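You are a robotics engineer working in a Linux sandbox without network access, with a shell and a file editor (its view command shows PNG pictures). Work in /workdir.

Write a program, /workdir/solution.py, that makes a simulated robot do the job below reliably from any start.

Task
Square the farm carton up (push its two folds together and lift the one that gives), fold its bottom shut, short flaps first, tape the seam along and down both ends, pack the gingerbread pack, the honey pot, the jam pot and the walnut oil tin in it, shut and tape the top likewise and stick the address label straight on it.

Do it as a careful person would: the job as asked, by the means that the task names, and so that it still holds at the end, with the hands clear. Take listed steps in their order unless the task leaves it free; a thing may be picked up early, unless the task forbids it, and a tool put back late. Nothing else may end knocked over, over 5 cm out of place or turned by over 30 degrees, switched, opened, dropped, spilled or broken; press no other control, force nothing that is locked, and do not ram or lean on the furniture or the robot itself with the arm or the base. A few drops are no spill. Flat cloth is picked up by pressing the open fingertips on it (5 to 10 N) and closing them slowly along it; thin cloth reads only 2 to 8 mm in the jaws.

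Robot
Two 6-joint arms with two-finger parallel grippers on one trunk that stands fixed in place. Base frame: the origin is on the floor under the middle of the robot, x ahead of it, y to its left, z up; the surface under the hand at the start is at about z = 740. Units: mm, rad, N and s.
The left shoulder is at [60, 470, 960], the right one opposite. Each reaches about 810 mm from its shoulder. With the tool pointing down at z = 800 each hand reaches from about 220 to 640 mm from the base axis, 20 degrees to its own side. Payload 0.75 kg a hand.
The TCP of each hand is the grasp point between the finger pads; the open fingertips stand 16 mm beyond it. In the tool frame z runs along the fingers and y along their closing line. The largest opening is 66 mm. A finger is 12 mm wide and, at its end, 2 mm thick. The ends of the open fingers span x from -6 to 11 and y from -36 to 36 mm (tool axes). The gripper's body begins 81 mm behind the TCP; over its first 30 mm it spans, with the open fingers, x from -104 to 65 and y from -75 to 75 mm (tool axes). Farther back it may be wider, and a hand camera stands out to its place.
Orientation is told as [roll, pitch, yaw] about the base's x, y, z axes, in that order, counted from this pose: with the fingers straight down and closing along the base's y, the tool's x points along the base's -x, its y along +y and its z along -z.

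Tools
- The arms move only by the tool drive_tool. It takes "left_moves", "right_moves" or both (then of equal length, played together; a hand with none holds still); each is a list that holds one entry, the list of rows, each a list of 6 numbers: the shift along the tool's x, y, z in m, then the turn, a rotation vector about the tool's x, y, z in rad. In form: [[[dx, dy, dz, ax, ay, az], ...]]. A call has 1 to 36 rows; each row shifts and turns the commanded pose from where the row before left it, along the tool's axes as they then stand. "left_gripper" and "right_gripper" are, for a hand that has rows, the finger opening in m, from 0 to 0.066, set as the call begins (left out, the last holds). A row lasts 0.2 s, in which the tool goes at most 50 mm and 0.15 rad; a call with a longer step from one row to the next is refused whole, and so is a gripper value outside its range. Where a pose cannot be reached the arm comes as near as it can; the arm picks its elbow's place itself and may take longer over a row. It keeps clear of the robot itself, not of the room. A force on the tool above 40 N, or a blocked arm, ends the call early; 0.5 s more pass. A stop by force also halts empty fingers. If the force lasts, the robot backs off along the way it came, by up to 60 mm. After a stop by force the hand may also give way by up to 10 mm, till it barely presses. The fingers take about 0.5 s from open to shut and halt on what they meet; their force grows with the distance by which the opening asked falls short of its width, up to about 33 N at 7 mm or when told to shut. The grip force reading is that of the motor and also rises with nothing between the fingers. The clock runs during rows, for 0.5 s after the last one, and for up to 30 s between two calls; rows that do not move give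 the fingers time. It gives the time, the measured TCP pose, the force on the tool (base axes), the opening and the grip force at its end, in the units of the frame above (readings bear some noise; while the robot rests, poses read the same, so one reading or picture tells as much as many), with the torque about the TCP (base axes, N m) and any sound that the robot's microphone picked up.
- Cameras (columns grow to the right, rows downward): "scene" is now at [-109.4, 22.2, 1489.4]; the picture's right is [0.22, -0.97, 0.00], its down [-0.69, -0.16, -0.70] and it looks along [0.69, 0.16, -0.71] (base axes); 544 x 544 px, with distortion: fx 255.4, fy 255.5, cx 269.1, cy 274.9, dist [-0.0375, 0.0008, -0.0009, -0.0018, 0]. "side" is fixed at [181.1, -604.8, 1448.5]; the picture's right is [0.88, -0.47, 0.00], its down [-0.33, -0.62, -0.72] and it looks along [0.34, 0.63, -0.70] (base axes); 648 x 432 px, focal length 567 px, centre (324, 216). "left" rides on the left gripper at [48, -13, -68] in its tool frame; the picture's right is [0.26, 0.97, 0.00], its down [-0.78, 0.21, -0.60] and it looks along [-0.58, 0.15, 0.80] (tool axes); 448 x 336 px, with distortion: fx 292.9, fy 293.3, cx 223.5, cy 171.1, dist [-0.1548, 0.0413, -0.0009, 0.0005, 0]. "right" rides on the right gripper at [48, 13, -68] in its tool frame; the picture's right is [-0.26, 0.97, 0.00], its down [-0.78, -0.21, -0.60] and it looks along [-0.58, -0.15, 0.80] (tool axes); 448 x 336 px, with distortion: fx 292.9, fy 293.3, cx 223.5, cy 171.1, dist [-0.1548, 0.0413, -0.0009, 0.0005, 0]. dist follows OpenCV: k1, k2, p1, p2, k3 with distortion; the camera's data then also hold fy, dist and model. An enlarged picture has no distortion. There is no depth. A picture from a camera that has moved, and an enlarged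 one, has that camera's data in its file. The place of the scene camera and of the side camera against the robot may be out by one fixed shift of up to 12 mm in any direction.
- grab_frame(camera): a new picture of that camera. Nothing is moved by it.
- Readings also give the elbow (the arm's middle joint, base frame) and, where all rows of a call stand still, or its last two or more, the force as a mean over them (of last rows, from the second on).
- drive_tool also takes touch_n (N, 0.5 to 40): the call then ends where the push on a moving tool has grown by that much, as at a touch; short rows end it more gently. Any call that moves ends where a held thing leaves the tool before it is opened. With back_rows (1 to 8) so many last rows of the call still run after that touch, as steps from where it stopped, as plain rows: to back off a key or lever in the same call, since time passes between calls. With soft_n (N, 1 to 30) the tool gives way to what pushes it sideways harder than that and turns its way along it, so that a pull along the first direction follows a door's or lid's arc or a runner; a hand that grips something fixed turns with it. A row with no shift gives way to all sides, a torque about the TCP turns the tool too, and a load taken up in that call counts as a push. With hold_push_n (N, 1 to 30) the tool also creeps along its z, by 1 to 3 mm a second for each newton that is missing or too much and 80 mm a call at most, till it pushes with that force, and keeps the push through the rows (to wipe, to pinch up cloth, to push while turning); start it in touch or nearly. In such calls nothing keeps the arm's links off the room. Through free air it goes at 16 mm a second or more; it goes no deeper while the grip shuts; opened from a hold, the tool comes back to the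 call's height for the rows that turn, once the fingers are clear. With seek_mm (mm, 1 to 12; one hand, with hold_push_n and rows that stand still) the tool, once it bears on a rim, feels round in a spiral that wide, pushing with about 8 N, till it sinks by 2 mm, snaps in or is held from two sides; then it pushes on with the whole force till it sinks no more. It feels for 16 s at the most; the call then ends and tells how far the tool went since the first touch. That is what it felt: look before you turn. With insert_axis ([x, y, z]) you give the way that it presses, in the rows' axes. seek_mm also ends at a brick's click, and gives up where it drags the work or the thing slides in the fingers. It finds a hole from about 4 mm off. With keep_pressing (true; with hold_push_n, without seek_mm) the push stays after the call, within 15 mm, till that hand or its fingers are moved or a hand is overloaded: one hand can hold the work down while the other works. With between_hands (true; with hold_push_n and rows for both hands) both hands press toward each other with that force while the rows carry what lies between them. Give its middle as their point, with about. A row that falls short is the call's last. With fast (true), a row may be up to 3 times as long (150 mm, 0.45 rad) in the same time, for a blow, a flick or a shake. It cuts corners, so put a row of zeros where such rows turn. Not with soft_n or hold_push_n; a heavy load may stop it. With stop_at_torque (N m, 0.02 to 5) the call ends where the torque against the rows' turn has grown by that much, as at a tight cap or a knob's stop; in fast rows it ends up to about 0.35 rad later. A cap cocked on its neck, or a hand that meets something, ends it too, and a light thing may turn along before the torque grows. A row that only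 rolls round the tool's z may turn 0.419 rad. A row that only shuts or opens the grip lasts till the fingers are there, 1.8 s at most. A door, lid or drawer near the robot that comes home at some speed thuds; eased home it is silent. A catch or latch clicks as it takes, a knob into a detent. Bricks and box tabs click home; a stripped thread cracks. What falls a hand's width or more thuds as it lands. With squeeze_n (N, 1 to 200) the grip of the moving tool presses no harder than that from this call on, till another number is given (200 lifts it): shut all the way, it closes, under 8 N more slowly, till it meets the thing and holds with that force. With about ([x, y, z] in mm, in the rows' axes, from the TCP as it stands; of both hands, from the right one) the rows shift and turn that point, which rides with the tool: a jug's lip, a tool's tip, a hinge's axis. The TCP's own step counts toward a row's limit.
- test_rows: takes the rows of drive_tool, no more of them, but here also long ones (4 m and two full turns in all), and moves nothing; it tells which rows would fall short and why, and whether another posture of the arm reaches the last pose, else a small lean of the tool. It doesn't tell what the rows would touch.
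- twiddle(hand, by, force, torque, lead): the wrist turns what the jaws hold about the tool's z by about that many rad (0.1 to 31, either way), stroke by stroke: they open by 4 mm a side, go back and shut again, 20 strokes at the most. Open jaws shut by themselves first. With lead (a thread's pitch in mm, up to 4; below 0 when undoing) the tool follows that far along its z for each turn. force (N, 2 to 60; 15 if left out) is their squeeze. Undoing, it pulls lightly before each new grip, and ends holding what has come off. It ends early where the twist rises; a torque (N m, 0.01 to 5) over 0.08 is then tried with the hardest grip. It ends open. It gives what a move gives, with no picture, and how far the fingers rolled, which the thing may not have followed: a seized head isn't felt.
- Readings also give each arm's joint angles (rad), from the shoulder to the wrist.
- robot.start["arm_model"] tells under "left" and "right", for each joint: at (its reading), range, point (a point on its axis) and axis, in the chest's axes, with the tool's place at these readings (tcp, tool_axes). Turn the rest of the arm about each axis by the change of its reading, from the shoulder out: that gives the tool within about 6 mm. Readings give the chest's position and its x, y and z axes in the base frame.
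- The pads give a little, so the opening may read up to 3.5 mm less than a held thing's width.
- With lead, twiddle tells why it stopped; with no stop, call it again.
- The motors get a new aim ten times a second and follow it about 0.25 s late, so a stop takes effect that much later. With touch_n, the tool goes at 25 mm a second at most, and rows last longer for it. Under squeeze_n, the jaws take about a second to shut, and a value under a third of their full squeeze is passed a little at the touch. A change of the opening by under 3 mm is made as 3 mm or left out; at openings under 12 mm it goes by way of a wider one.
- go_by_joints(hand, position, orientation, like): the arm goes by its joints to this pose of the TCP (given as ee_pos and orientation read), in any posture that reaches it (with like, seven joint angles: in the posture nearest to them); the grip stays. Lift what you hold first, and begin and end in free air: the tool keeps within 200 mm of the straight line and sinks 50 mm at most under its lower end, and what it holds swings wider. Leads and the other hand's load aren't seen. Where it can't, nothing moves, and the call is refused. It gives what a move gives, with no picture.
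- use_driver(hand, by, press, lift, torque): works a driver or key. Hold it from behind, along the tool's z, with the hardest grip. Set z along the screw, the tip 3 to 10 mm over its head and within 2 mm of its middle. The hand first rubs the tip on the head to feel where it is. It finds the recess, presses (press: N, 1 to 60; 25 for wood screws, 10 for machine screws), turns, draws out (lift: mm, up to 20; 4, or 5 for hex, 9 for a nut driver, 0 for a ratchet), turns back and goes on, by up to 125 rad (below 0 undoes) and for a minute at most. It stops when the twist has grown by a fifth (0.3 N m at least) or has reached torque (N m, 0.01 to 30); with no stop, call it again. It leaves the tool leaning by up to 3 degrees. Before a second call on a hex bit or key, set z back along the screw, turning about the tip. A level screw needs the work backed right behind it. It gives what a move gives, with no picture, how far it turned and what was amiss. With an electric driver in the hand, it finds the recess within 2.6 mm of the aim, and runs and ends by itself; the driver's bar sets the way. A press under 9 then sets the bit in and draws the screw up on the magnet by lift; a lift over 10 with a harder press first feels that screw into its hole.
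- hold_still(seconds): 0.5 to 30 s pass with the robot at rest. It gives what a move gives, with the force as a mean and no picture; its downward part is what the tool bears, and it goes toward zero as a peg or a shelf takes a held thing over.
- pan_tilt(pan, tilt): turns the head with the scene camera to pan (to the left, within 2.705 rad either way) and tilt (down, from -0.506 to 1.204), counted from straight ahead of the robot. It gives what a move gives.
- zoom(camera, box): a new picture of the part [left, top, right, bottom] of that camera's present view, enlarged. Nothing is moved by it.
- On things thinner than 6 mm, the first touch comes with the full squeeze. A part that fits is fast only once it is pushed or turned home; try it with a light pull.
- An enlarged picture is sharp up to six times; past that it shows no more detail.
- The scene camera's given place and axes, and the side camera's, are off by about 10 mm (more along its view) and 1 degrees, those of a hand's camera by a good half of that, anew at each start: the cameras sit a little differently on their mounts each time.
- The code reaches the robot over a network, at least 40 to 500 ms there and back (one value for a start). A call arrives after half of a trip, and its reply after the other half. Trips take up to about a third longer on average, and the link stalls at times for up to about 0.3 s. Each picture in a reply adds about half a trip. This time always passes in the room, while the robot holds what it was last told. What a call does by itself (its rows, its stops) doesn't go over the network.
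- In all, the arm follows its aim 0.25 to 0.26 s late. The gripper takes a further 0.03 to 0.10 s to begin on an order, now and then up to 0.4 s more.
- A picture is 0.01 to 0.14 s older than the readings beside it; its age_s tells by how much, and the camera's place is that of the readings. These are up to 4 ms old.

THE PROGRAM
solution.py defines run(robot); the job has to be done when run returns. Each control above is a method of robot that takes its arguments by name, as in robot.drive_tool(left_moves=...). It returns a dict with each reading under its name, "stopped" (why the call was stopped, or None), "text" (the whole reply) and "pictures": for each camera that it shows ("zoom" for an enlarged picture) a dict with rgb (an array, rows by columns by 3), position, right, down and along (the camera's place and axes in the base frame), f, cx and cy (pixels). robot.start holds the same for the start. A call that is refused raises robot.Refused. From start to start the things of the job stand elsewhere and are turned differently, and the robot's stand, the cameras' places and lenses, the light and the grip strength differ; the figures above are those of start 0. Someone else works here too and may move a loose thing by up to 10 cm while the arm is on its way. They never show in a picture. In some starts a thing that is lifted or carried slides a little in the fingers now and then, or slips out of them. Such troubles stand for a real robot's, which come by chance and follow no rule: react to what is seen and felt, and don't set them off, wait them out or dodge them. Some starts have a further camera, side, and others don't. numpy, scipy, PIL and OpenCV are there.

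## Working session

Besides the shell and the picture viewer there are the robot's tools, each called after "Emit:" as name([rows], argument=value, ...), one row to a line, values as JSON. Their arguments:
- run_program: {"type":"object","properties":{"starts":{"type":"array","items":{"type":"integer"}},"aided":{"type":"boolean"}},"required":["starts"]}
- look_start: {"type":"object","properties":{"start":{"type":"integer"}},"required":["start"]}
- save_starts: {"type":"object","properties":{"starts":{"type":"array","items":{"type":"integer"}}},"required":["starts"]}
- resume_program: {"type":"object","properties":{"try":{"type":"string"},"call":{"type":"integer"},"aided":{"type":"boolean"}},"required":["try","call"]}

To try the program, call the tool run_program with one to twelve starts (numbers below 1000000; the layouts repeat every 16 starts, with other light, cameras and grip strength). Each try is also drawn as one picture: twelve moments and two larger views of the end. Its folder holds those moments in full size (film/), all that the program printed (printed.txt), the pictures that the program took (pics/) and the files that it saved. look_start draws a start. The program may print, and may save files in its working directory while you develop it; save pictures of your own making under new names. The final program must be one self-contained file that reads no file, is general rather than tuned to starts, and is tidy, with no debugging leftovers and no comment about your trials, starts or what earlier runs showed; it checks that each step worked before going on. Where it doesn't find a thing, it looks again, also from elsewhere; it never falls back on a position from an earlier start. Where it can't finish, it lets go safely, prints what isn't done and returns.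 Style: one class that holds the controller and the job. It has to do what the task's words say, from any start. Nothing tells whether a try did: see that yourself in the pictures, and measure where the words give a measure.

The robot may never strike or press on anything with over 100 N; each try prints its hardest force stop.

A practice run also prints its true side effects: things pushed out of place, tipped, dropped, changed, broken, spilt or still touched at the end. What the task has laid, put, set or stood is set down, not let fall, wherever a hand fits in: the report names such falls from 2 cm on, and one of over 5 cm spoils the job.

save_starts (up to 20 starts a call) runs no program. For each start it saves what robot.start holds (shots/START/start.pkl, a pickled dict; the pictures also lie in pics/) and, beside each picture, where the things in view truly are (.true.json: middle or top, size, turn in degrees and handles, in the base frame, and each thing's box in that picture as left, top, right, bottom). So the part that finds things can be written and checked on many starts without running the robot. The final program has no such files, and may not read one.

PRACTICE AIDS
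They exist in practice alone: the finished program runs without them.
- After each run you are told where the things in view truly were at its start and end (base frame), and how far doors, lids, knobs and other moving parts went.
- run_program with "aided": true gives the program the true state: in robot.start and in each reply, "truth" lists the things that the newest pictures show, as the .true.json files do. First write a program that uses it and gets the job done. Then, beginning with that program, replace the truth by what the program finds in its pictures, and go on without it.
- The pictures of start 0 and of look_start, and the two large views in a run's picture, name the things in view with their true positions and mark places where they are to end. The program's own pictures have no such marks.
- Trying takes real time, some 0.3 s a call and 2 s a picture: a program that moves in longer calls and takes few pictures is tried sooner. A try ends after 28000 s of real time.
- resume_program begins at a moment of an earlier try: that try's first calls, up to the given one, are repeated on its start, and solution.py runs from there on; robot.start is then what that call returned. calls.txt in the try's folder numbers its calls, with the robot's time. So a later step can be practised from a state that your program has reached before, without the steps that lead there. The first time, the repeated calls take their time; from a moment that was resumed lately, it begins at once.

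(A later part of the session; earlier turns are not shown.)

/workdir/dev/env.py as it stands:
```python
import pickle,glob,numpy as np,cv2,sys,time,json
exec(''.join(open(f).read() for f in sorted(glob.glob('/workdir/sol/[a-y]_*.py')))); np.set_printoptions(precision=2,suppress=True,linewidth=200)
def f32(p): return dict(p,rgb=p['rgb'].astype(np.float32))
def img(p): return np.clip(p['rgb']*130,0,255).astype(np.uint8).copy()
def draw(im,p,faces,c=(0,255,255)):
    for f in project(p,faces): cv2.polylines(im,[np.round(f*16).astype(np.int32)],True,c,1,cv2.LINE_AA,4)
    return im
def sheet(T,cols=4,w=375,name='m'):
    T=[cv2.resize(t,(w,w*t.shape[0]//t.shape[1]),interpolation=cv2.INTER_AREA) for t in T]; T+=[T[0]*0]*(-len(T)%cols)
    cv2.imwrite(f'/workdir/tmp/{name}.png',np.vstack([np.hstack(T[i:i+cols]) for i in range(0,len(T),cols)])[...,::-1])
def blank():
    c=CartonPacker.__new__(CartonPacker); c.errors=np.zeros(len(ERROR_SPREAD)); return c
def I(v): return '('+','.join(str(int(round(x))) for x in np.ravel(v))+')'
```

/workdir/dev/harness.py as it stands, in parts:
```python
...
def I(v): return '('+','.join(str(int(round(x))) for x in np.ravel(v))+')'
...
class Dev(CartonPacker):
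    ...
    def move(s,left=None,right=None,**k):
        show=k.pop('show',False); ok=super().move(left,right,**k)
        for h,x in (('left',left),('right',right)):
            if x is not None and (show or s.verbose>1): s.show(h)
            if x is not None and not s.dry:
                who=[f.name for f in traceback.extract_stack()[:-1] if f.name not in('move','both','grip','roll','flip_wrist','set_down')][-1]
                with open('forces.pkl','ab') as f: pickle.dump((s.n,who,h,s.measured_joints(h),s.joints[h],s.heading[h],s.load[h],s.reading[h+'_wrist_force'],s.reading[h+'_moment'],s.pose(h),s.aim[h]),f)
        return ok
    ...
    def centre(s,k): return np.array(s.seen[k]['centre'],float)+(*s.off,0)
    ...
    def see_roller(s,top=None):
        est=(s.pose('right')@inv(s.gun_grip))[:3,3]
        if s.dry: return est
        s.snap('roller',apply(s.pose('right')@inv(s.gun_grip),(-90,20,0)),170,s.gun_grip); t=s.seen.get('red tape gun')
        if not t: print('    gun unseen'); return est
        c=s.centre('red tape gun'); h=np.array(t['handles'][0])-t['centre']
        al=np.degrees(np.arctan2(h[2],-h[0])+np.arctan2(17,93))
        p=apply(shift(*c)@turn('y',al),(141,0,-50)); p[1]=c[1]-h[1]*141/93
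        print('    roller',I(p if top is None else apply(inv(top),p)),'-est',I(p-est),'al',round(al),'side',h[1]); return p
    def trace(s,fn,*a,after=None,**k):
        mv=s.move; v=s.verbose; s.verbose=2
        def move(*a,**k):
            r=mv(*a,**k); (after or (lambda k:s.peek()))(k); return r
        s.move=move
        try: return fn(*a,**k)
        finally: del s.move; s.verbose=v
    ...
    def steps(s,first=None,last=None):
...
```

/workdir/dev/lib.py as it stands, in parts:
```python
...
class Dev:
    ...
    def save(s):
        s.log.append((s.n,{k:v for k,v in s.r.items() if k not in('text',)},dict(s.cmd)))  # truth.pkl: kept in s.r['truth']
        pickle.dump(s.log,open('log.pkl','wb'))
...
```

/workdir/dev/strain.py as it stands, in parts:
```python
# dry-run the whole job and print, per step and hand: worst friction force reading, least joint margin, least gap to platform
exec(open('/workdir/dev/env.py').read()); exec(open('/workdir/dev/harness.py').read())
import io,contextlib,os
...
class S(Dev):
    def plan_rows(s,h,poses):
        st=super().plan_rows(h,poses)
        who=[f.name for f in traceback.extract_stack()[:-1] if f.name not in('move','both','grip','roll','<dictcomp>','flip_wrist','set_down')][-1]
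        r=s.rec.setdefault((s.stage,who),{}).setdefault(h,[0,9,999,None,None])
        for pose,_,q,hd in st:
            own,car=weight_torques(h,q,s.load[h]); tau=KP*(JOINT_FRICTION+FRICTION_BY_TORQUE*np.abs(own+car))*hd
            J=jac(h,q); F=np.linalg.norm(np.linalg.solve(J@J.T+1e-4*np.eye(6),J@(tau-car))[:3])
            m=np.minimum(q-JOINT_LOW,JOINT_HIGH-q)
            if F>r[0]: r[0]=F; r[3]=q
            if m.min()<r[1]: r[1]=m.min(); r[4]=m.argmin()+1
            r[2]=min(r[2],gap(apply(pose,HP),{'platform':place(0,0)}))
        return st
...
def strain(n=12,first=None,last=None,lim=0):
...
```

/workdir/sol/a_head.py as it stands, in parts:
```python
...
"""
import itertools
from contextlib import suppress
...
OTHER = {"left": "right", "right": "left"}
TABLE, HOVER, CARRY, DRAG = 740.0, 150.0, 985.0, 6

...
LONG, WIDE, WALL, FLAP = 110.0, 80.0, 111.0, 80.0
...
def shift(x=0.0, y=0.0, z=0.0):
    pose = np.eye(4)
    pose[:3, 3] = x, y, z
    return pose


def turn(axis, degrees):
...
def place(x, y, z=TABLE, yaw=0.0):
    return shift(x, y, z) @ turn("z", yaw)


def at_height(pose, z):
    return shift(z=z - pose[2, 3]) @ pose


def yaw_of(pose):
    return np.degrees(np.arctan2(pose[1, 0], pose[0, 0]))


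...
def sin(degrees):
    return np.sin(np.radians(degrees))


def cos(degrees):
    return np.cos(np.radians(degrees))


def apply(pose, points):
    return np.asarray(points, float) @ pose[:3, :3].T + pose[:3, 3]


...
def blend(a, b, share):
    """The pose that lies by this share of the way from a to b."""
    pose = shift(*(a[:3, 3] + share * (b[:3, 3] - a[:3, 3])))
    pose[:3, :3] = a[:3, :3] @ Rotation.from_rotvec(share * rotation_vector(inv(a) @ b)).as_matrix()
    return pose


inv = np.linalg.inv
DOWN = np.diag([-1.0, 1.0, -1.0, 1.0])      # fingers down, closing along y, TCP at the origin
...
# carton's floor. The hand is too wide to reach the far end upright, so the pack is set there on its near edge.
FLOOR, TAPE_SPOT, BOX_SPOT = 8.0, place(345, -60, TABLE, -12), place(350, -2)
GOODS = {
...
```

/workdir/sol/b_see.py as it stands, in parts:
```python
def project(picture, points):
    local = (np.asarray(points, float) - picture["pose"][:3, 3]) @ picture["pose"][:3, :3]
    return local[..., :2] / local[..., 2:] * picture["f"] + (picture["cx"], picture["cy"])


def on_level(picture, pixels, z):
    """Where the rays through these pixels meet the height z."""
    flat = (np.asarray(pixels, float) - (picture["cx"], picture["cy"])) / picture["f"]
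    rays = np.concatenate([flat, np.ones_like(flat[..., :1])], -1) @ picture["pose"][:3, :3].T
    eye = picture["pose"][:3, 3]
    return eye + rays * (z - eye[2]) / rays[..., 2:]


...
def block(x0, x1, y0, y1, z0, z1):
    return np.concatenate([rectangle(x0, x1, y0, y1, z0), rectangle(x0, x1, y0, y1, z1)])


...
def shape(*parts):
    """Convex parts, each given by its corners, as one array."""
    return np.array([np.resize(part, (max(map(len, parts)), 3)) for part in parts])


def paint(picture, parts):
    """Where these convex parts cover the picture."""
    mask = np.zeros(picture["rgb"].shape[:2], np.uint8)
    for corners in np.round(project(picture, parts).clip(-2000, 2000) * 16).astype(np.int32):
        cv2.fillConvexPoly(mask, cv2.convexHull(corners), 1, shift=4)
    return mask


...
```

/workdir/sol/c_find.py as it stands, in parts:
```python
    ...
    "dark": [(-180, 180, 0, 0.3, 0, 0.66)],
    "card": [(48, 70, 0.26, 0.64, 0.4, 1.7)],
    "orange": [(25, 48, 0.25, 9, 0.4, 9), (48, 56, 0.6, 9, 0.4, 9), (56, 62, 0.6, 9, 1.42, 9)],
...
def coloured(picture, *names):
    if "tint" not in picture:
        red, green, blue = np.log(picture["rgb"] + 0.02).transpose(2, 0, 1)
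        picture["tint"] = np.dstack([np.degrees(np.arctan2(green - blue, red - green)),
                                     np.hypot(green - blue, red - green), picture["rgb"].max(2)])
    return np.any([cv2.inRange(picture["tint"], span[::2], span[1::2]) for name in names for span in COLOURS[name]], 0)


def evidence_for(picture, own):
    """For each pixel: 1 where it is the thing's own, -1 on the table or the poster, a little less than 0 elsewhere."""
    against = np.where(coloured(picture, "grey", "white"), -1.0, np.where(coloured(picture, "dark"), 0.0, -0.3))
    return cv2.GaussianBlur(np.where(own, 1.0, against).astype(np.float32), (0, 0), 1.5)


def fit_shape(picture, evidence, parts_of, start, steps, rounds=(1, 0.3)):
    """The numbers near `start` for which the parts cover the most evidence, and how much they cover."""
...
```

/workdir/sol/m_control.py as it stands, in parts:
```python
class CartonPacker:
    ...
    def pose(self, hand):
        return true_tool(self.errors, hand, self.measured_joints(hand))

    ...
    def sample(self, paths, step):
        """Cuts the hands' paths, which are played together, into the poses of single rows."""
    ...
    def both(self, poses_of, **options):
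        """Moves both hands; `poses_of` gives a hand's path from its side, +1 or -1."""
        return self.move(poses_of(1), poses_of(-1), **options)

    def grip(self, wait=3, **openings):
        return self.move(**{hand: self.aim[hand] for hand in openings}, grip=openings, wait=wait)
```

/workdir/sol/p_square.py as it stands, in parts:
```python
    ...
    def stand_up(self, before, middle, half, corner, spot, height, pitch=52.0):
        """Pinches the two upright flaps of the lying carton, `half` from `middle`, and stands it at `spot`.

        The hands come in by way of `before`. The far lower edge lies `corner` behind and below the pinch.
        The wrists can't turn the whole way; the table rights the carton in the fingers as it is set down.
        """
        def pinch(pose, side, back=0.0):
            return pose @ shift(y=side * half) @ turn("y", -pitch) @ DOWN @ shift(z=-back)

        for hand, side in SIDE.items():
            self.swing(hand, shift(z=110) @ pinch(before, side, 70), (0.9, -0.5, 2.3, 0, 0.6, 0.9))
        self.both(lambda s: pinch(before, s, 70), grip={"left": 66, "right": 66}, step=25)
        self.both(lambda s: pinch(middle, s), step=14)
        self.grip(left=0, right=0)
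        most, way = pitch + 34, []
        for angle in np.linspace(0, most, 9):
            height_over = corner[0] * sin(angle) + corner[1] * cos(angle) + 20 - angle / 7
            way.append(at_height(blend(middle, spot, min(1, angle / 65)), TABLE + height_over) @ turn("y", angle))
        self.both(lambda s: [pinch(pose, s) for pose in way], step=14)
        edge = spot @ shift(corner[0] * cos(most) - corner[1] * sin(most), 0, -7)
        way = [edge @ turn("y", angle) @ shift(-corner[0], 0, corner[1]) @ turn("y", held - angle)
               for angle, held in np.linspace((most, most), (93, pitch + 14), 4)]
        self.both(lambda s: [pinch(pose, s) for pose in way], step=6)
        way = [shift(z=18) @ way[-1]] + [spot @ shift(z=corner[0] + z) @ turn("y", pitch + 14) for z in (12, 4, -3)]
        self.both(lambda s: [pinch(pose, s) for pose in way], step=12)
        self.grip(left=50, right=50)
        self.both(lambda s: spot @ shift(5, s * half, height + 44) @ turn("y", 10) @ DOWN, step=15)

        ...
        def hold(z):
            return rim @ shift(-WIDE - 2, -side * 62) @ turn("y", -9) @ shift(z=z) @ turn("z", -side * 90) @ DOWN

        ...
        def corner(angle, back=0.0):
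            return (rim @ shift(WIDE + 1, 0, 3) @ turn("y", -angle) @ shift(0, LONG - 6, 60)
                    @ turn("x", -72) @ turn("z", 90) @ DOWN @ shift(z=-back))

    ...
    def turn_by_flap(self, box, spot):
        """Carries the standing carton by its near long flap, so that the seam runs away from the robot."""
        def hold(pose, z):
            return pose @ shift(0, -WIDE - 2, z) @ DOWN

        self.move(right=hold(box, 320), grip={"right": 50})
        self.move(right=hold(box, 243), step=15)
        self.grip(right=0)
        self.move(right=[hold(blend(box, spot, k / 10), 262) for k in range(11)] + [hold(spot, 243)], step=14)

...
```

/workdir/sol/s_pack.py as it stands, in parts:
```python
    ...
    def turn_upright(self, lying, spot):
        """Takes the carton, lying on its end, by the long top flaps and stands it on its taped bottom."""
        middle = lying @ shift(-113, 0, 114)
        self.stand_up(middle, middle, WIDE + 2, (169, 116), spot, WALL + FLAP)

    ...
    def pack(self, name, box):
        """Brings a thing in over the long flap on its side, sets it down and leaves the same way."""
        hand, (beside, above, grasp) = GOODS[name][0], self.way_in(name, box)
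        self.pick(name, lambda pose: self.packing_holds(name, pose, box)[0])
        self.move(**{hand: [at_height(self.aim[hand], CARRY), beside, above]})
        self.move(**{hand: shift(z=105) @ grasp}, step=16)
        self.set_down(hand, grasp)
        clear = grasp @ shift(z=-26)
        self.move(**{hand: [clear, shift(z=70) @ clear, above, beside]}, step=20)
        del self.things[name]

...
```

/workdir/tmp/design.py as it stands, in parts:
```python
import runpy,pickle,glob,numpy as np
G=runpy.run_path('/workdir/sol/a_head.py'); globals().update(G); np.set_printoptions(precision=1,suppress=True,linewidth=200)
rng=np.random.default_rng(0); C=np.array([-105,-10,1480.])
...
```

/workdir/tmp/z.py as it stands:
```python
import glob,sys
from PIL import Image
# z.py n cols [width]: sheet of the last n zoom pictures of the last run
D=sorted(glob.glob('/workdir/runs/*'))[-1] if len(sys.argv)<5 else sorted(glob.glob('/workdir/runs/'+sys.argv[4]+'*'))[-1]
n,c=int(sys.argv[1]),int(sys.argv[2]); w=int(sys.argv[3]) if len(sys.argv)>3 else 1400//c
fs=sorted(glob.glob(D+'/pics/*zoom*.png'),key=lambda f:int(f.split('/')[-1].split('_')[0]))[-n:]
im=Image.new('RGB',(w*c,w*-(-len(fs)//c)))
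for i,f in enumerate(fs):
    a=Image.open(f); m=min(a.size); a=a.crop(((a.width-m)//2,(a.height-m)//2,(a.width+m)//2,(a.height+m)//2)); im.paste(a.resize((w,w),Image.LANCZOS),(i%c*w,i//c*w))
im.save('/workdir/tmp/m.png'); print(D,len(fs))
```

View /workdir/tmp/m.png

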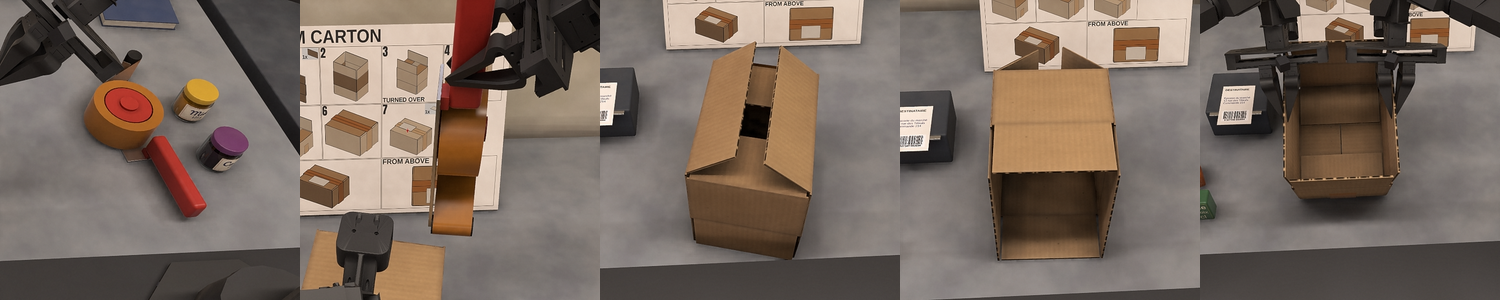

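```bash
cd /workdir
python3 - <<'E'
s=open('sol/p_square.py').read()
a=s.index("        most, way = pitch + 34"); b=s.index("        self.grip(left=50, right=50)")
s=s[:a]+'''        most, edge, way = pitch + 22, shift(LANDING - spot[0, 3], 0, -7) @ spot, []
        landed = edge @ turn("y", most) @ shift(-corner[0], 0, corner[1]) @ turn("y", -most)
        for angle in np.linspace(0, most, 8):
            height_over = corner[0] * sin(angle) + corner[1] * cos(angle) + 20 - angle / 7
            way.append(at_height(blend(middle, landed, angle / most), TABLE + height_over) @ turn("y", angle))
        self.both(lambda s: [pinch(pose, s) for pose in way], step=14)
        way = [edge @ turn("y", angle) @ shift(-corner[0], 0, corner[1]) @ turn("y", held - angle)
               for angle, held in np.linspace((most, most), (93, pitch), 5)]
        self.both(lambda s: [pinch(pose, s) for pose in way], step=7)
        way = [shift(z=18) @ way[-1]] + [spot @ shift(z=corner[0] + z) @ turn("y", pitch) for z in (12, 4, -3)]
        self.both(lambda s: [pinch(pose, s) for pose in way], step=12)
'''+s[b:]
s=s.replace('''            return pose @ shift(0, -WIDE - 2, z) @ DOWN

        self.move(right=hold(box, 320), grip={"right": 50})''','''            return pose @ shift(20, -WIDE - 2, z) @ turn("y", 16) @ DOWN

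        self.move(right=hold(box, 305), grip={"right": 50})''')
s=s.replace("hold(blend(box, spot, k / 10), 262)","hold(blend(box, spot, k / 10), 258)")
open('sol/p_square.py','w').write(s)
s=open('sol/a_head.py').read()
s=s.replace("TABLE, HOVER, CARRY, DRAG = 740.0, 150.0, 985.0, 6","TABLE, HOVER, CARRY, DRAG, LANDING = 740.0, 150.0, 985.0, 6, 275.0")
open('sol/a_head.py','w').write(s)
s=open('dev/harness.py').read()
a=s.index("        c=s.centre('red tape gun')"); b=s.index("    def trace")
s=s[:a]+'''        Y=turn('z',yaw_of(s.top)); c=s.centre('red tape gun'); h=apply(inv(Y),np.array(t['handles'][0])-t['centre'])
        al=np.degrees(np.arctan2(h[2],-h[0])+np.arctan2(17,93))
        p=apply(turn('y',al),(141,0,-50)); p[1]=-h[1]*141/93; p=c+apply(Y,p)
        print('    roller',I(apply(inv(s.top),p)),'-est',I(p-est),'al',round(al),'side',round(h[1])); return p
'''+s[b:]
open('dev/harness.py','w').write(s)
E
python3 dev/strain.py 12 | grep -v "^ "; for b in "350,-2,TABLE,-10" "340,10,TABLE,-12" "350,10,TABLE,-18"; do echo $b; python3 dev/strain.py 12 "BOX_SPOT=place($b)" | grep -E "^(over|packed|topshut|taped|FAIL)"; done
```

```text
squared  stand_up           l F 43 j3=0.94 m0.35(j5) gap   9 | r F 43 j3=0.94 m0.35(j5) gap   9 |
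standing crease_short_flap  l F 31 j3=1.26 m0.22(j6) gap 119 | r F 31 j3=1.26 m0.22(j6) gap 119 |
standing lock_short_flaps   l F 23 j3=1.90 m0.57(j4) gap 112 | r F 38 j3=1.10 m0.33(j6) gap 146 |
standing turn_by_flap       r F 31 j3=1.29 m0.36(j6) gap 141 |
standing shut_long_flaps    l F 24 j3=1.72 m0.59(j5) gap 118 | r F 32 j3=1.24 m0.36(j5) gap 136 |
standing hold_seam          l F 34 j3=1.22 m0.65(j2) gap 118 | r F 21 j3=1.96 m1.02(j5) gap 157 |
shut     take_gun           r F 26 j3=2.24 m0.83(j5) gap 121 |
shut     tape               r F 38 j3=1.14 m0.77(j5) gap 275 | l F 25 j3=1.62 m0.85(j2) gap 165 |
shut     lay_tape           r F 36 j3=1.14 m0.39(j6) gap 163 | l F 33 j3=1.23 m0.66(j2) gap 125 |
shut     put_gun_back       r F 26 j3=1.68 m0.62(j5) gap 121 |
taped    tip_over           l F 30 j3=1.38 m0.42(j2) gap 105 | r F 27 j3=1.53 m0.39(j4) gap  45 |
taped    stand_up           l F 40 j3=1.03 m0.48(j5) gap  17 | r F 39 j3=1.06 m0.49(j5) gap  17 |
over     splay_long_flaps   l F 29 j3=1.42 m0.74(j5) gap 137 | r F 28 j3=1.44 m0.75(j5) gap 137 |
over     pack               l F 60 j3=0.75 m0.26(j6) gap  96 | r F 49 j3=0.88 m0.33(j2) gap 102 |
packed   shut_top           l F 26 j3=1.55 m0.64(j2) gap  20 | r F 57 j3=0.78 m0.43(j2) gap 119 |
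packed   hold_seam          l F 29 j3=1.45 m0.62(j2) gap  50 | r F 24 j3=1.76 m0.77(j2) gap 131 |
topshut  take_gun           r F 26 j3=2.24 m0.83(j5) gap 121 |
topshut  tape               r F 51 j3=0.94 m0.65(j2) gap 275 | l F 22 j3=2.01 m0.82(j3) gap  98 |
topshut  lay_tape           r F 56 j3=0.86 m0.49(j2) gap  84 | l F 27 j3=1.51 m0.64(j2) gap  59 |
topshut  put_gun_back       r F 26 j3=1.68 m0.62(j5) gap 121 |
taped2   take_label         l F 23 j3=2.05 m0.66(j2) gap  99 |
taped2   lay_label          l F 26 j3=1.62 m0.53(j5) gap   6 | r F 41 j3=1.03 m0.43(j2) gap 104 |
350,-2,TABLE,-10
taped    tip_over           l F 30 j3=1.38 m0.42(j2) gap 105 | r F 27 j3=1.53 m0.39(j4) gap  45 |
taped    stand_up           l F 56 j3=0.79 m0.33(j5) gap  17 | r F 35 j3=1.16 m0.61(j5) gap  17 |
over     splay_long_flaps   l F 30 j3=1.35 m0.71(j5) gap 158 | r F 27 j3=1.49 m0.77(j5) gap 114 |
over     pack               l F 64 j3=0.71 m0.24(j2) gap  94 | r F 49 j3=0.88 m0.30(j6) gap  98 |
packed   shut_top           l F 24 j3=1.74 m0.73(j2) gap  20 | r F 42 j3=1.00 m0.32(j6) gap 105 |
packed   hold_seam          l F 26 j3=1.61 m0.71(j2) gap  50 | r F 23 j3=1.87 m0.83(j2) gap 121 |
topshut  take_gun           r F 26 j3=2.24 m0.83(j5) gap 121 |
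topshut  tape               r F 39 j3=1.17 m0.79(j5) gap 251 | l F 22 j3=1.93 m0.85(j2) gap 114 |
topshut  lay_tape           r F 39 j3=1.15 m0.35(j6) gap  84 | l F 25 j3=1.64 m0.73(j2) gap  59 |
topshut  put_gun_back       r F 26 j3=1.68 m0.62(j5) gap 121 |
taped2   take_label         l F 23 j3=2.05 m0.66(j2) gap  99 |
taped2   lay_label          l F 24 j3=1.77 m0.59(j4) gap   7 | r F 38 j3=1.10 m0.35(j6) gap 101 |
340,10,TABLE,-12
taped    tip_over           l F 30 j3=1.38 m0.42(j2) gap 105 | r F 27 j3=1.53 m0.39(j4) gap  45 |
taped    stand_up           l F 52 j3=0.83 m0.34(j5) gap  17 | r F 35 j3=1.15 m0.62(j5) gap  17 |
over     splay_long_flaps   l F 29 j3=1.42 m0.74(j5) gap 154 | r F 27 j3=1.48 m0.76(j5) gap 104 |
over     pack               l F 49 j3=0.87 m0.31(j2) gap  84 | r F 53 j3=0.83 m0.24(j6) gap  88 |
packed   shut_top           l F 23 j3=1.83 m0.77(j2) gap  20 | r F 41 j3=1.03 m0.26(j6) gap  91 |
packed   hold_seam          l F 25 j3=1.70 m0.77(j2) gap  50 | r F 23 j3=1.88 m0.83(j2) gap 110 |
topshut  take_gun           r F 26 j3=2.24 m0.83(j5) gap 121 |
topshut  tape               r F 38 j3=1.21 m0.77(j3) gap 245 | l F 22 j3=1.97 m0.88(j2) gap 110 |
topshut  lay_tape           r F 37 j3=1.23 m0.18(j6) gap  84 | l F 24 j3=1.73 m0.78(j2) gap  59 |
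topshut  put_gun_back       r F 26 j3=1.62 m0.62(j5) gap 121 |
taped2   take_label         l F 23 j3=2.05 m0.66(j2) gap  99 |
taped2   lay_label          l F 23 j3=1.85 m0.57(j4) gap   6 | r F 39 j3=1.08 m0.26(j6) gap  96 |
350,10,TABLE,-18
FAIL the jam pot can't be moved aside ['square', 'square_up', 'make_room', 'move_aside', 'pick', 'pick', 'chosen', 'choose']
```

```bash
cd /workdir && python3 - <<'E'
s=open('sol/p_square.py').read()
s=s.replace("shift(LANDING - spot[0, 3], 0, -7) @ spot, []","place(LANDING, spot[1, 3], TABLE - 7), []")
open('sol/p_square.py','w').write(s)
s=open('dev/strain.py').read()
s=s.replace("            if F>r[0]: r[0]=F; r[3]=q\n","            if F>r[0]: r[0]=F; r[3]=q\n            if F>DETAIL: print('   ',who,h[0],'F%.0f j3=%.2f'%(F,q[2]),I(pose[:3,3]),'z',pose[:3,2].round(2),file=sys.stderr)\n").replace("HP=hand","DETAIL=99\nHP=hand")
open('dev/strain.py','w').write(s)
E
python3 dev/strain.py 12 "BOX_SPOT=place(350,-2,TABLE,-10)" DETAIL=43 2>&1 | grep "^    [a-z]"
```

```text
    stand_up l F43 j3=0.94 (348,110,1055) z [-0.17  0.   -0.98]
    stand_up r F43 j3=0.94 (348,-110,1055) z [-0.17  0.   -0.98]
    stand_up l F46 j3=0.92 (369,78,975) z [-0.17  0.03 -0.98]
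    pack r F45 j3=0.94 (357,22,924) z [ 0.02  0.19 -0.98]
    pack r F49 j3=0.88 (357,25,909) z [ 0.02  0.14 -0.99]
    pack r F43 j3=0.98 (356,19,917) z [ 0.02  0.19 -0.98]
    pack l F44 j3=0.95 (289,21,972) z [-0.42 -0.1  -0.9 ]
    pack l F47 j3=0.90 (289,18,959) z [-0.42 -0.06 -0.91]
    pack l F51 j3=0.85 (289,15,945) z [-0.42 -0.02 -0.91]
    pack l F56 j3=0.78 (289,12,932) z [-0.42  0.03 -0.91]
    pack l F64 j3=0.71 (289,9,919) z [-0.42  0.07 -0.91]
    pack l F57 j3=0.79 (300,7,838) z [-0.42  0.07 -0.91]
    pack l F58 j3=0.76 (297,11,927) z [-0.42  0.02 -0.91]
    pack l F51 j3=0.85 (294,15,946) z [-0.42 -0.04 -0.91]
    pack l F46 j3=0.93 (291,20,966) z [-0.42 -0.09 -0.9 ]
```

```bash
cd /workdir && sed -i 's/place(345, -60, TABLE, -12), place(350, -2)/place(345, -60, TABLE, -12), place(348, 6, TABLE, -10)/' sol/a_head.py && python3 dev/strain.py 12 | grep -E "^(over|packed|topshut|taped|FAIL)"; dev/b 12 <<'E'
def run(robot):
    d=Dev(robot,'091_start12','shut')
    d.steps('shut')
E
```

```text
taped    tip_over           l F 30 j3=1.38 m0.42(j2) gap 105 | r F 27 j3=1.53 m0.39(j4) gap  45 |
taped    stand_up           l F 42 j3=0.98 m0.50(j5) gap  17 | r F 41 j3=1.01 m0.47(j5) gap  17 |
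over     splay_long_flaps   l F 29 j3=1.39 m0.73(j5) gap 156 | r F 28 j3=1.47 m0.76(j5) gap 113 |
over     pack               l F 55 j3=0.80 m0.28(j2) gap  92 | r F 53 j3=0.82 m0.29(j6) gap  96 |
packed   shut_top           l F 24 j3=1.78 m0.75(j2) gap  20 | r F 44 j3=0.96 m0.31(j6) gap 103 |
packed   hold_seam          l F 26 j3=1.65 m0.73(j2) gap  50 | r F 23 j3=1.85 m0.82(j2) gap 120 |
topshut  take_gun           r F 26 j3=2.24 m0.83(j5) gap 121 |
topshut  tape               r F 40 j3=1.14 m0.78(j2) gap 251 | l F 22 j3=1.95 m0.87(j2) gap 112 |
topshut  lay_tape           r F 40 j3=1.13 m0.32(j6) gap  84 | l F 25 j3=1.68 m0.75(j2) gap  59 |
topshut  put_gun_back       r F 26 j3=1.68 m0.62(j5) gap 121 |
taped2   take_label         l F 23 j3=2.05 m0.66(j2) gap  99 |
taped2   lay_label          l F 24 j3=1.80 m0.59(j4) gap   7 | r F 40 j3=1.06 m0.33(j6) gap 100 |
dry ok
resume 091_start12 209
```

Emit:
resume_program(try="091_start12", call=209, aided=true)

```text
start 12: the program ran to its end; ended at 880 s after 234 calls; force stops 0; side effects: none; picture: runs/092_start12/film.png
truly, at the start (base frame, mm): farm carton middle [400.0, -40.0, 742.0], turned -90.0 degrees; gingerbread pack middle [360.0, 322.0, 761.0], turned -69.0 degrees; farm carton inside top [350.0, -40.0, 823.0], turned -90.0 degrees; honey pot middle [310.0, -380.0, 769.0], turned -90.0 degrees; jam pot middle [384.0, -382.0, 769.0], turned -62.0 degrees; walnut oil tin middle [252.0, 181.0, 774.0], turned 102.0 degrees; address label middle [498.0, 200.0, 815.0], turned -90.0 degrees; label feeder middle [531.0, 200.0, 777.0], turned -90.0 degrees; farm carton left wall middle [400.0, -10.0, 748.0], turned to 2.0 degrees (shut 90.0, open 0.0); farm carton left bottom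 flap middle [308.0, -10.0, 748.0], turned to 0.0 degrees (shut 90.0, open 0.0); farm carton left top flap middle [492.0, -10.0, 748.0], turned to 0.0 degrees (shut 90.0, open 0.0); farm carton front bottom flap middle [304.0, -40.0, 742.0], turned to 0.0 degrees (shut 90.0, open 0.0); farm carton front top flap middle [496.0, -40.0, 742.0], turned to 0.0 degrees (shut 90.0, open 0.0); farm carton back bottom flap middle [304.0, -200.0, 751.0], turned to 0.0 degrees (shut 90.0, open 0.0); farm carton back wall middle [400.0, -200.0, 751.0], turned to 178.0 degrees (shut 90.0, open 0.0); farm carton back top flap middle [496.0, -200.0, 751.0], turned to 0.0 degrees (shut 90.0, open 0.0)
truly, at the end (base frame, mm): farm carton middle [350.0, -85.0, 797.0], turned 170.0 degrees; gingerbread pack middle [426.0, -17.0, 768.0], turned -101.0 degrees; farm carton inside top [365.0, -4.0, 748.0], turned 170.0 degrees; honey pot middle [369.0, 26.0, 772.0], turned -99.0 degrees; jam pot middle [360.0, -35.0, 772.0], turned -71.0 degrees; walnut oil tin middle [296.0, 6.0, 782.0], turned 170.0 degrees; address label middle [376.0, 31.0, 855.0], turned -100.0 degrees; red tape gun middle [434.0, -514.0, 769.0], turned 3.0 degrees
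truly, parts that move: farm carton left wall turns from 90 (shut) to 0 (open) degrees: 2 at the start, 2 to 92 on the way, 88.2 at the end; farm carton left bottom flap turns from 90 (shut) to 0 (open) degrees: 0 at the start, 0 to 115.5 on the way, 89.7 at the end; farm carton left top flap turns from 90 (shut) to 0 (open) degrees: 0 at the start, 0 to 114.4 on the way, 90 at the end; farm carton front bottom flap turns from 90 (shut) to 0 (open) degrees: 0 at the start, -9 to 90.3 on the way, 90 at the end; farm carton front top flap turns from 90 (shut) to 0 (open) degrees: 0 at the start, -99.7 to 90.3 on the way, 89.7 at the end; farm carton back bottom flap turns from 90 (shut) to 0 (open) degrees: 0 at the start, -9.7 to 90.3 on the way, 90 at the end; farm carton back wall turns from 90 (shut) to 0 (open) degrees: 178 at the start, 88 to 178 on the way, 91.8 at the end; farm carton back top flap turns from 90 (shut) to 0 (open) degrees: 0 at the start, -98.8 to 90.3 on the way, 90.3 at the end
    roller (136,-86,14) -est (0,-15,-10) al 81 side 6
  #222 rip
  #223 rip, rip
  #224 rip, rip
  #229 rip
  #230 rip, rip
  #231 rip, rip
  #233 snap
== taped 242
  (unseen)
   244 legs (344,-62,-12) fb=90 rb=90
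  (unseen)
   255 lying (400,-30,0) 
== over 267
  (unseen)
   269 upright (362,3,-11) 
  (unseen)
   278 upright (361,2,-11) bt=-50 ft=-50
  (unseen)
   295 upright (361,2,-11) bt=-50 ft=-50
  (unseen)
   312 upright (361,2,-11) bt=-50 ft=-50
  (unseen)
   329 upright (361,2,-11) bt=-50 ft=-50
== packed 344
  (unseen)
   346 upright (361,2,-11) bt=-50 ft=-50
   370 upright (358,-3,-10) bb=90 bt=90 bw=92 fb=90 ft=90 lt=90 rb=90 rt=90 rw=88
== topshut 370
    roller (136,-86,15) -est (-1,-16,-11) al 80 side 5
  #383 rip
  #384 rip, rip
  #385 rip, rip
  #390 rip
  #391 rip, rip, rip
  #392 rip
  #393 snap
== taped2 403
  (unseen)
   405 upright (363,-6,-10) 
  (unseen)
   443 upright (363,-4,-10) 
== label 443
```

```bash
cd /workdir
python3 tmp/z.py 18 6 250
```

```text
/workdir/runs/092_start12 18
```

View /workdir/tmp/m.png

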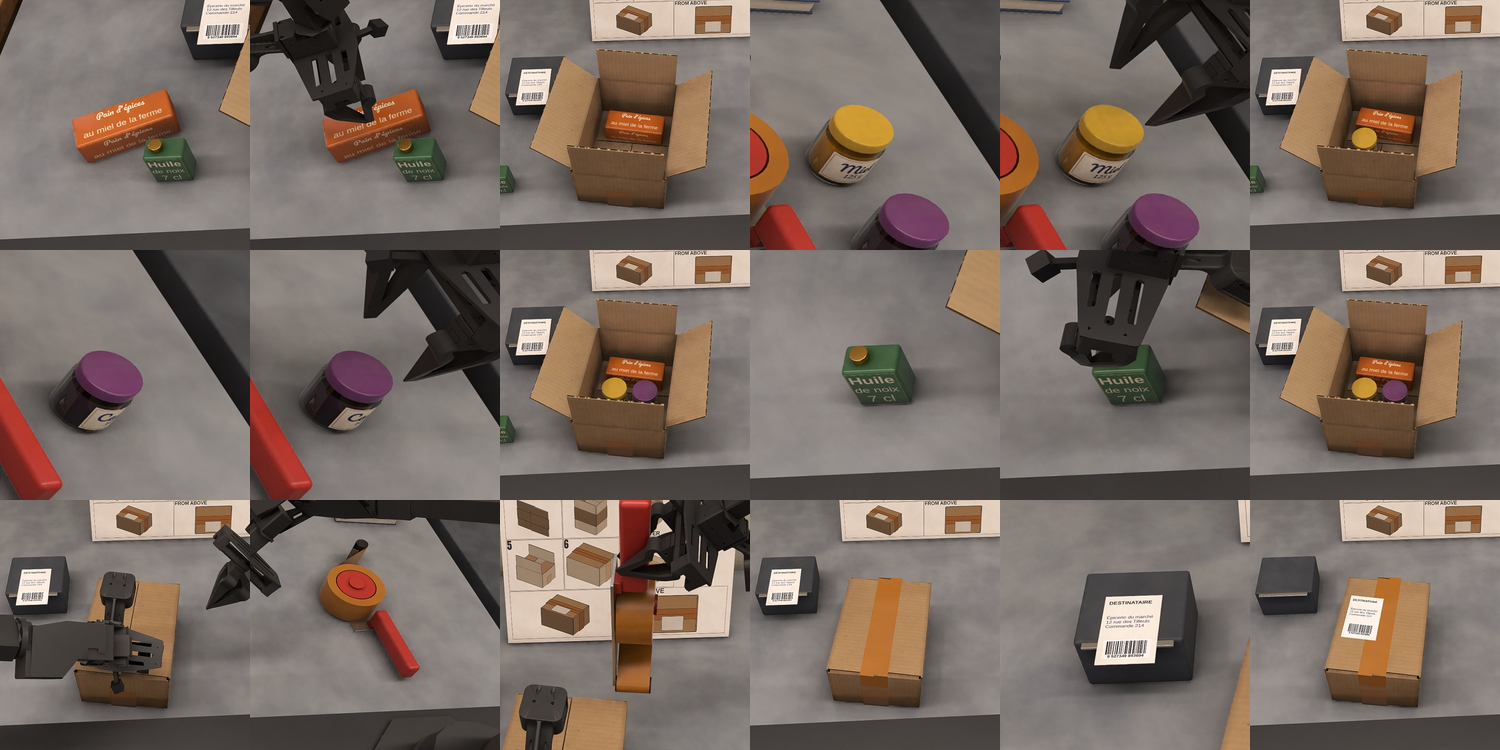

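```bash
cd /workdir && ls runs/092_start12 runs/092_start12/film | head -60 | tr '\n' ' '; python3 - <<'E'
from PIL import Image
im=Image.open('/workdir/runs/092_start12/film.png'); a=im.crop((120,660,520,880)).resize((1400,770),Image.LANCZOS); a.save('/workdir/tmp/m.png')
E
```

```text
runs/092_start12: calls.txt film film.png forces.pkl marks.pkl pics printed.txt snap_219_roller.pkl snap_244_legs.pkl snap_255_lying.pkl snap_269_upright.pkl snap_278_upright.pkl snap_295_upright.pkl snap_312_upright.pkl snap_329_upright.pkl snap_346_upright.pkl snap_370_upright.pkl snap_380_roller.pkl snap_405_upright.pkl snap_443_upright.pkl solution.py  runs/092_start12/film: 00_222s.png 01_265s.png 02_317s.png 03_371s.png 04_436s.png 05_487s.png 06_515s.png 07_565s.png 08_628s.png 09_713s.png 10_806s.png 11_880s.png 
```

View /workdir/tmp/m.png

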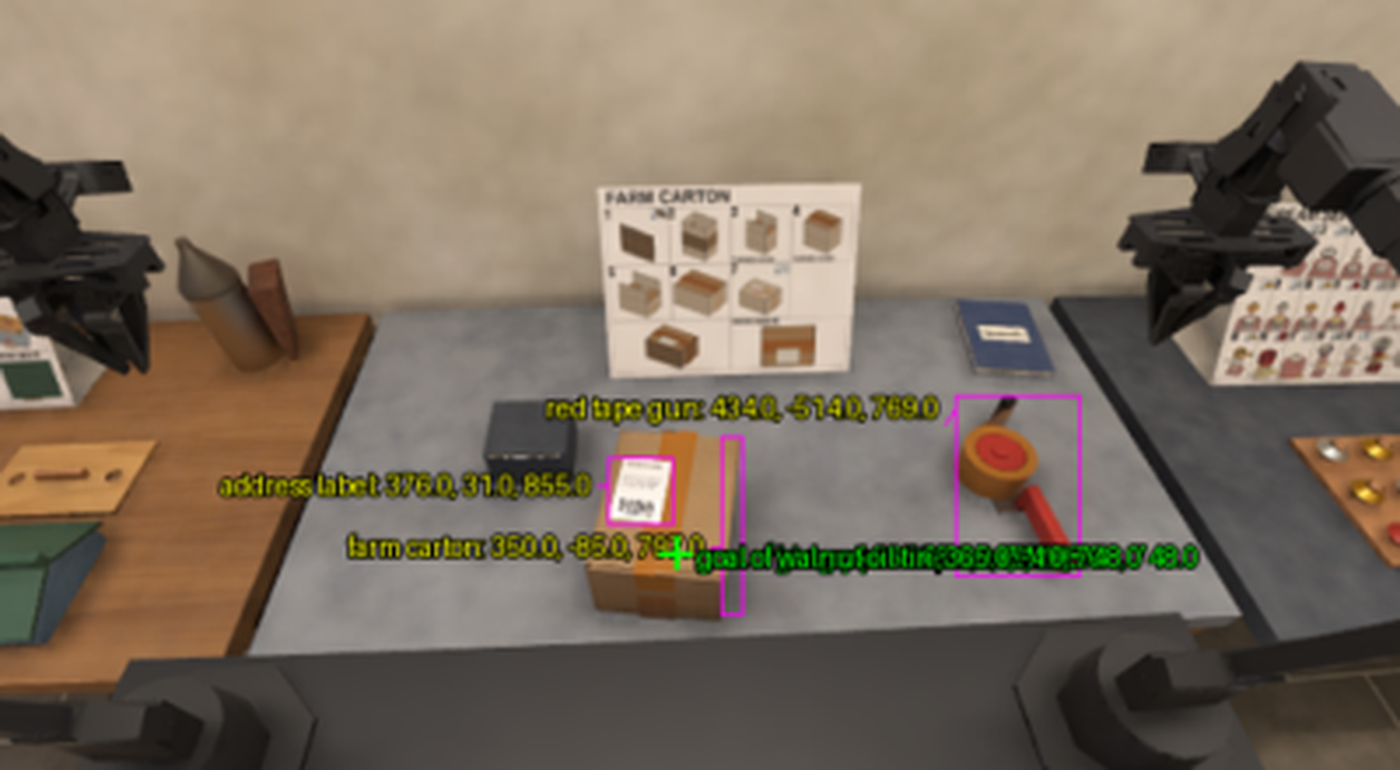

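```bash
cd /workdir && cat > dev/snaps.py <<'E'
exec(open('/workdir/dev/env.py').read())
def load(fn):
    tag,p,truth,off,guess,hands,things=pickle.load(open(fn,'rb'))
    return dict(tag=tag,p=f32(p),truth=truth,off=off,guess=guess,hands=hands,things=things,name=fn.split('/')[-2][:3]+'_'+fn.split('start')[1].split('/')[0]+'_'+fn.split('snap_')[1][:3])
def snaps(pat,tag=''): return [load(f) for f in sorted(glob.glob(f'/workdir/runs/{pat}*/snap_*{tag}.pkl'))]
E
python3 - <<'E'
exec(open('/workdir/dev/snaps.py').read())
S=snaps('090','tube')+snaps('091','legs')[:6]+[s for s in snaps('092') if s['name'][-3:] in('244','255','269','329','370')]
sheet([img(s['p']) for s in S],4,375); print([s['name'] for s in S], S[0]['p']['rgb'].shape)
E
```

```text
['090_12_131', '091_12_145', '091_12_158', '091_12_169', '091_12_187', '091_12_193', '091_12_209', '092_12_244', '092_12_255', '092_12_269', '092_12_329', '092_12_370'] (544, 544, 3)
```

View /workdir/tmp/m.png

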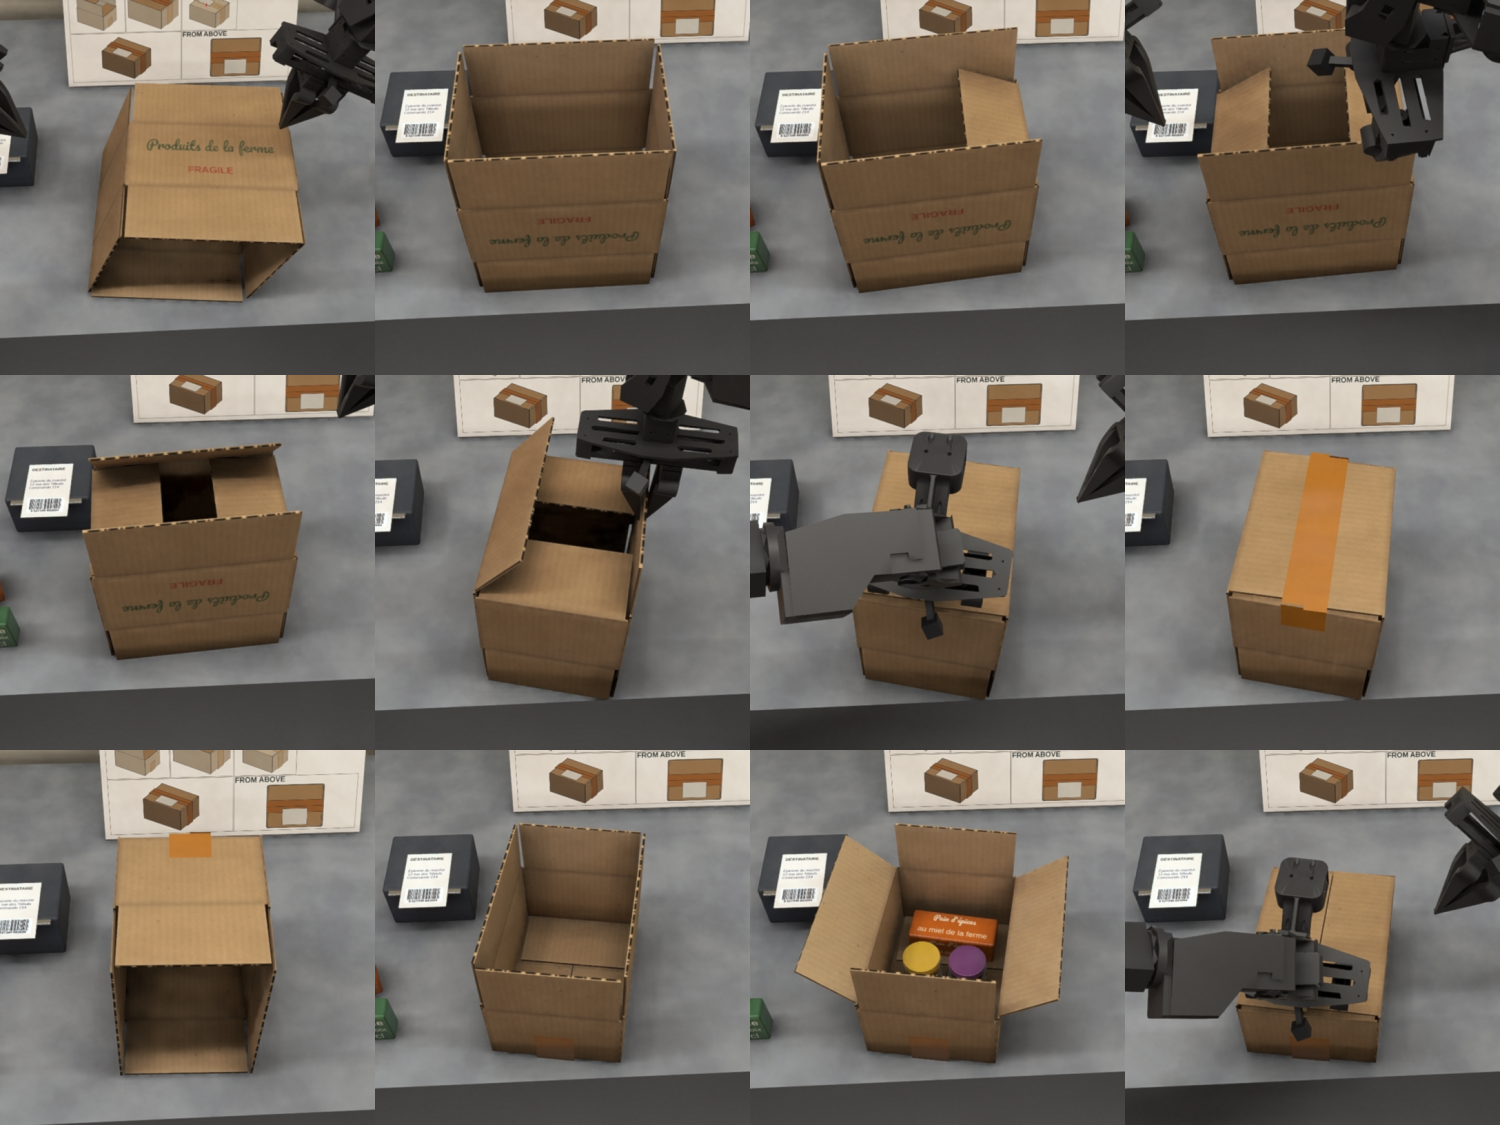

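```bash
cd /workdir && cat > sol/c_fold.py <<'E'


# The carton's own frame has x along the seam and z toward the end that is worked on. For each way that it
# stands: that frame over its place on the table, and how far the flaps at the other end stand out.
POSTURES = {"on its side": (shift(WALL / 2, 0, 2) @ turn("z", -90) @ turn("x", 90), FLAP),
            "bottom up": (shift(z=FLAP), FLAP),
            "on its end": (shift(WALL / 2, 0, LONG + 3) @ turn("y", -90), 2),
            "upright": (shift(z=2), 2)}

# The flaps: left, right, far and near. Their angles count inward from straight.
FLAP_HINGES = [turn("z", yaw) @ shift(out, 0, z) for yaw, out, z in
               ((90, WIDE + 2, WALL + 2), (-90, WIDE + 2, WALL + 2), (0, LONG + 1.5, WALL - 2), (180, LONG + 1.5, WALL - 2))]
FLAP_SHAPES = [block(-1.5, 1.5, -half, half, 0, FLAP) for half in (LONG, LONG, WIDE - 2, WIDE - 2)]
Carton = namedtuple("Carton", "posture pose corner flaps match")


def carton_parts(carton):
    """The body and the four flaps; `corner` is the angle between the walls."""
    frame, legs = POSTURES[carton.posture]
    skew = np.eye(4)
    skew[:2, 1] = cos(carton.corner), sin(carton.corner)
    parts = [block(-LONG - 2.5, LONG + 2.5, -WIDE - 3, WIDE + 3, -legs, WALL + 1)]
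    parts += [apply(hinge @ turn("y", -angle), flap) for hinge, flap, angle in zip(FLAP_HINGES, FLAP_SHAPES, carton.flaps)]
    return apply(carton.pose @ frame @ skew @ shift(y=(WIDE + 2) * (carton.posture == "on its side")), parts)


def fit_carton(picture, evidence, carton):
    """Fits the place, the skew and the flaps in turn. What the outline doesn't show stays as it was expected."""
    expected, area = carton, paint(picture, carton_parts(carton)).sum()

    def placed(numbers):
        return carton._replace(pose=place(*numbers[:2], TABLE, numbers[2]), corner=[*numbers, carton.corner][3])

    def worth(flaps):
        mask = paint(picture, carton_parts(carton._replace(flaps=flaps)))
        return evidence[mask > 0].sum() - area * 2e-5 * np.abs(np.subtract(flaps, expected.flaps)).sum()

    for count, size in ((3, 2), (4, 0.5), (4, 0.15)):
        start = (*carton.pose[:2, 3], yaw_of(carton.pose), carton.corner)[:count]
        carton = placed(fit_shape(picture, evidence, lambda numbers: carton_parts(placed(numbers)), start,
                                  np.array([12, 12, 6, 8][:count]), (size,))[0])
        for i in range(4):
            angles = carton.flaps[i] + np.arange(-30, 31) * 2 * size
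            carton = carton._replace(flaps=max(((*carton.flaps[:i], angle, *carton.flaps[i + 1:])
                                                for angle in angles.clip(-100, 90)), key=worth))
    mask = paint(picture, carton_parts(carton)) > 0
    patches = cv2.connectedComponents(np.uint8(evidence > 0.5))[1]
    joined = (patches > 0) & np.isin(patches, patches[mask])
    wrong = (joined & ~mask).sum() + (mask & coloured(picture, "grey")).sum()
    return carton._replace(match=1 - wrong / max(1, joined.sum()))


def carton_evidence(picture, backdrop):
    """Card and tape count for the carton, except where the poster's drawings lie behind it."""
    rows, columns = np.indices(picture["rgb"].shape[:2])
    behind = sample(backdrop["drawn"], project(backdrop, on_level(picture, np.dstack([columns, rows]), TABLE)))
    own = cv2.medianBlur(np.uint8(coloured(picture, "card", "tape")), 3) > 0
    return np.where(behind > 0, 0, evidence_for(picture, own)).astype(np.float32)
E
sed -i 's/^import itertools$/import itertools\nfrom collections import namedtuple/' sol/a_head.py
sed -i 's/^    "card": \[(48, 70, 0.26, 0.64, 0.4, 1.7)\],/    "card": [(48, 70, 0.26, 0.64, 0.4, 1.7)],\n    "tape": [(42, 70, 0.7, 9, 0.4, 9)],/' sol/c_find.py
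python3 - <<'E'
exec(open('/workdir/dev/snaps.py').read())
S=snaps('090','tube')+snaps('091','legs')[:6]+[s for s in snaps('092') if s['name'][-3:] in('244','255','269','329','370')]
T=[]
for s in S:
    p=s['p']; own=coloured(p,'card'); tape=coloured(p,'tape'); im=img(p)//3
    im[own]=(0,200,0); im[tape]=(255,128,0); im[coloured(p,'grey')]=(120,120,120); im[coloured(p,'white')]=255; im[coloured(p,'dark')]=(0,0,120); T.append(im)
sheet(T,6,250)
E
```

```text
(no output)
```

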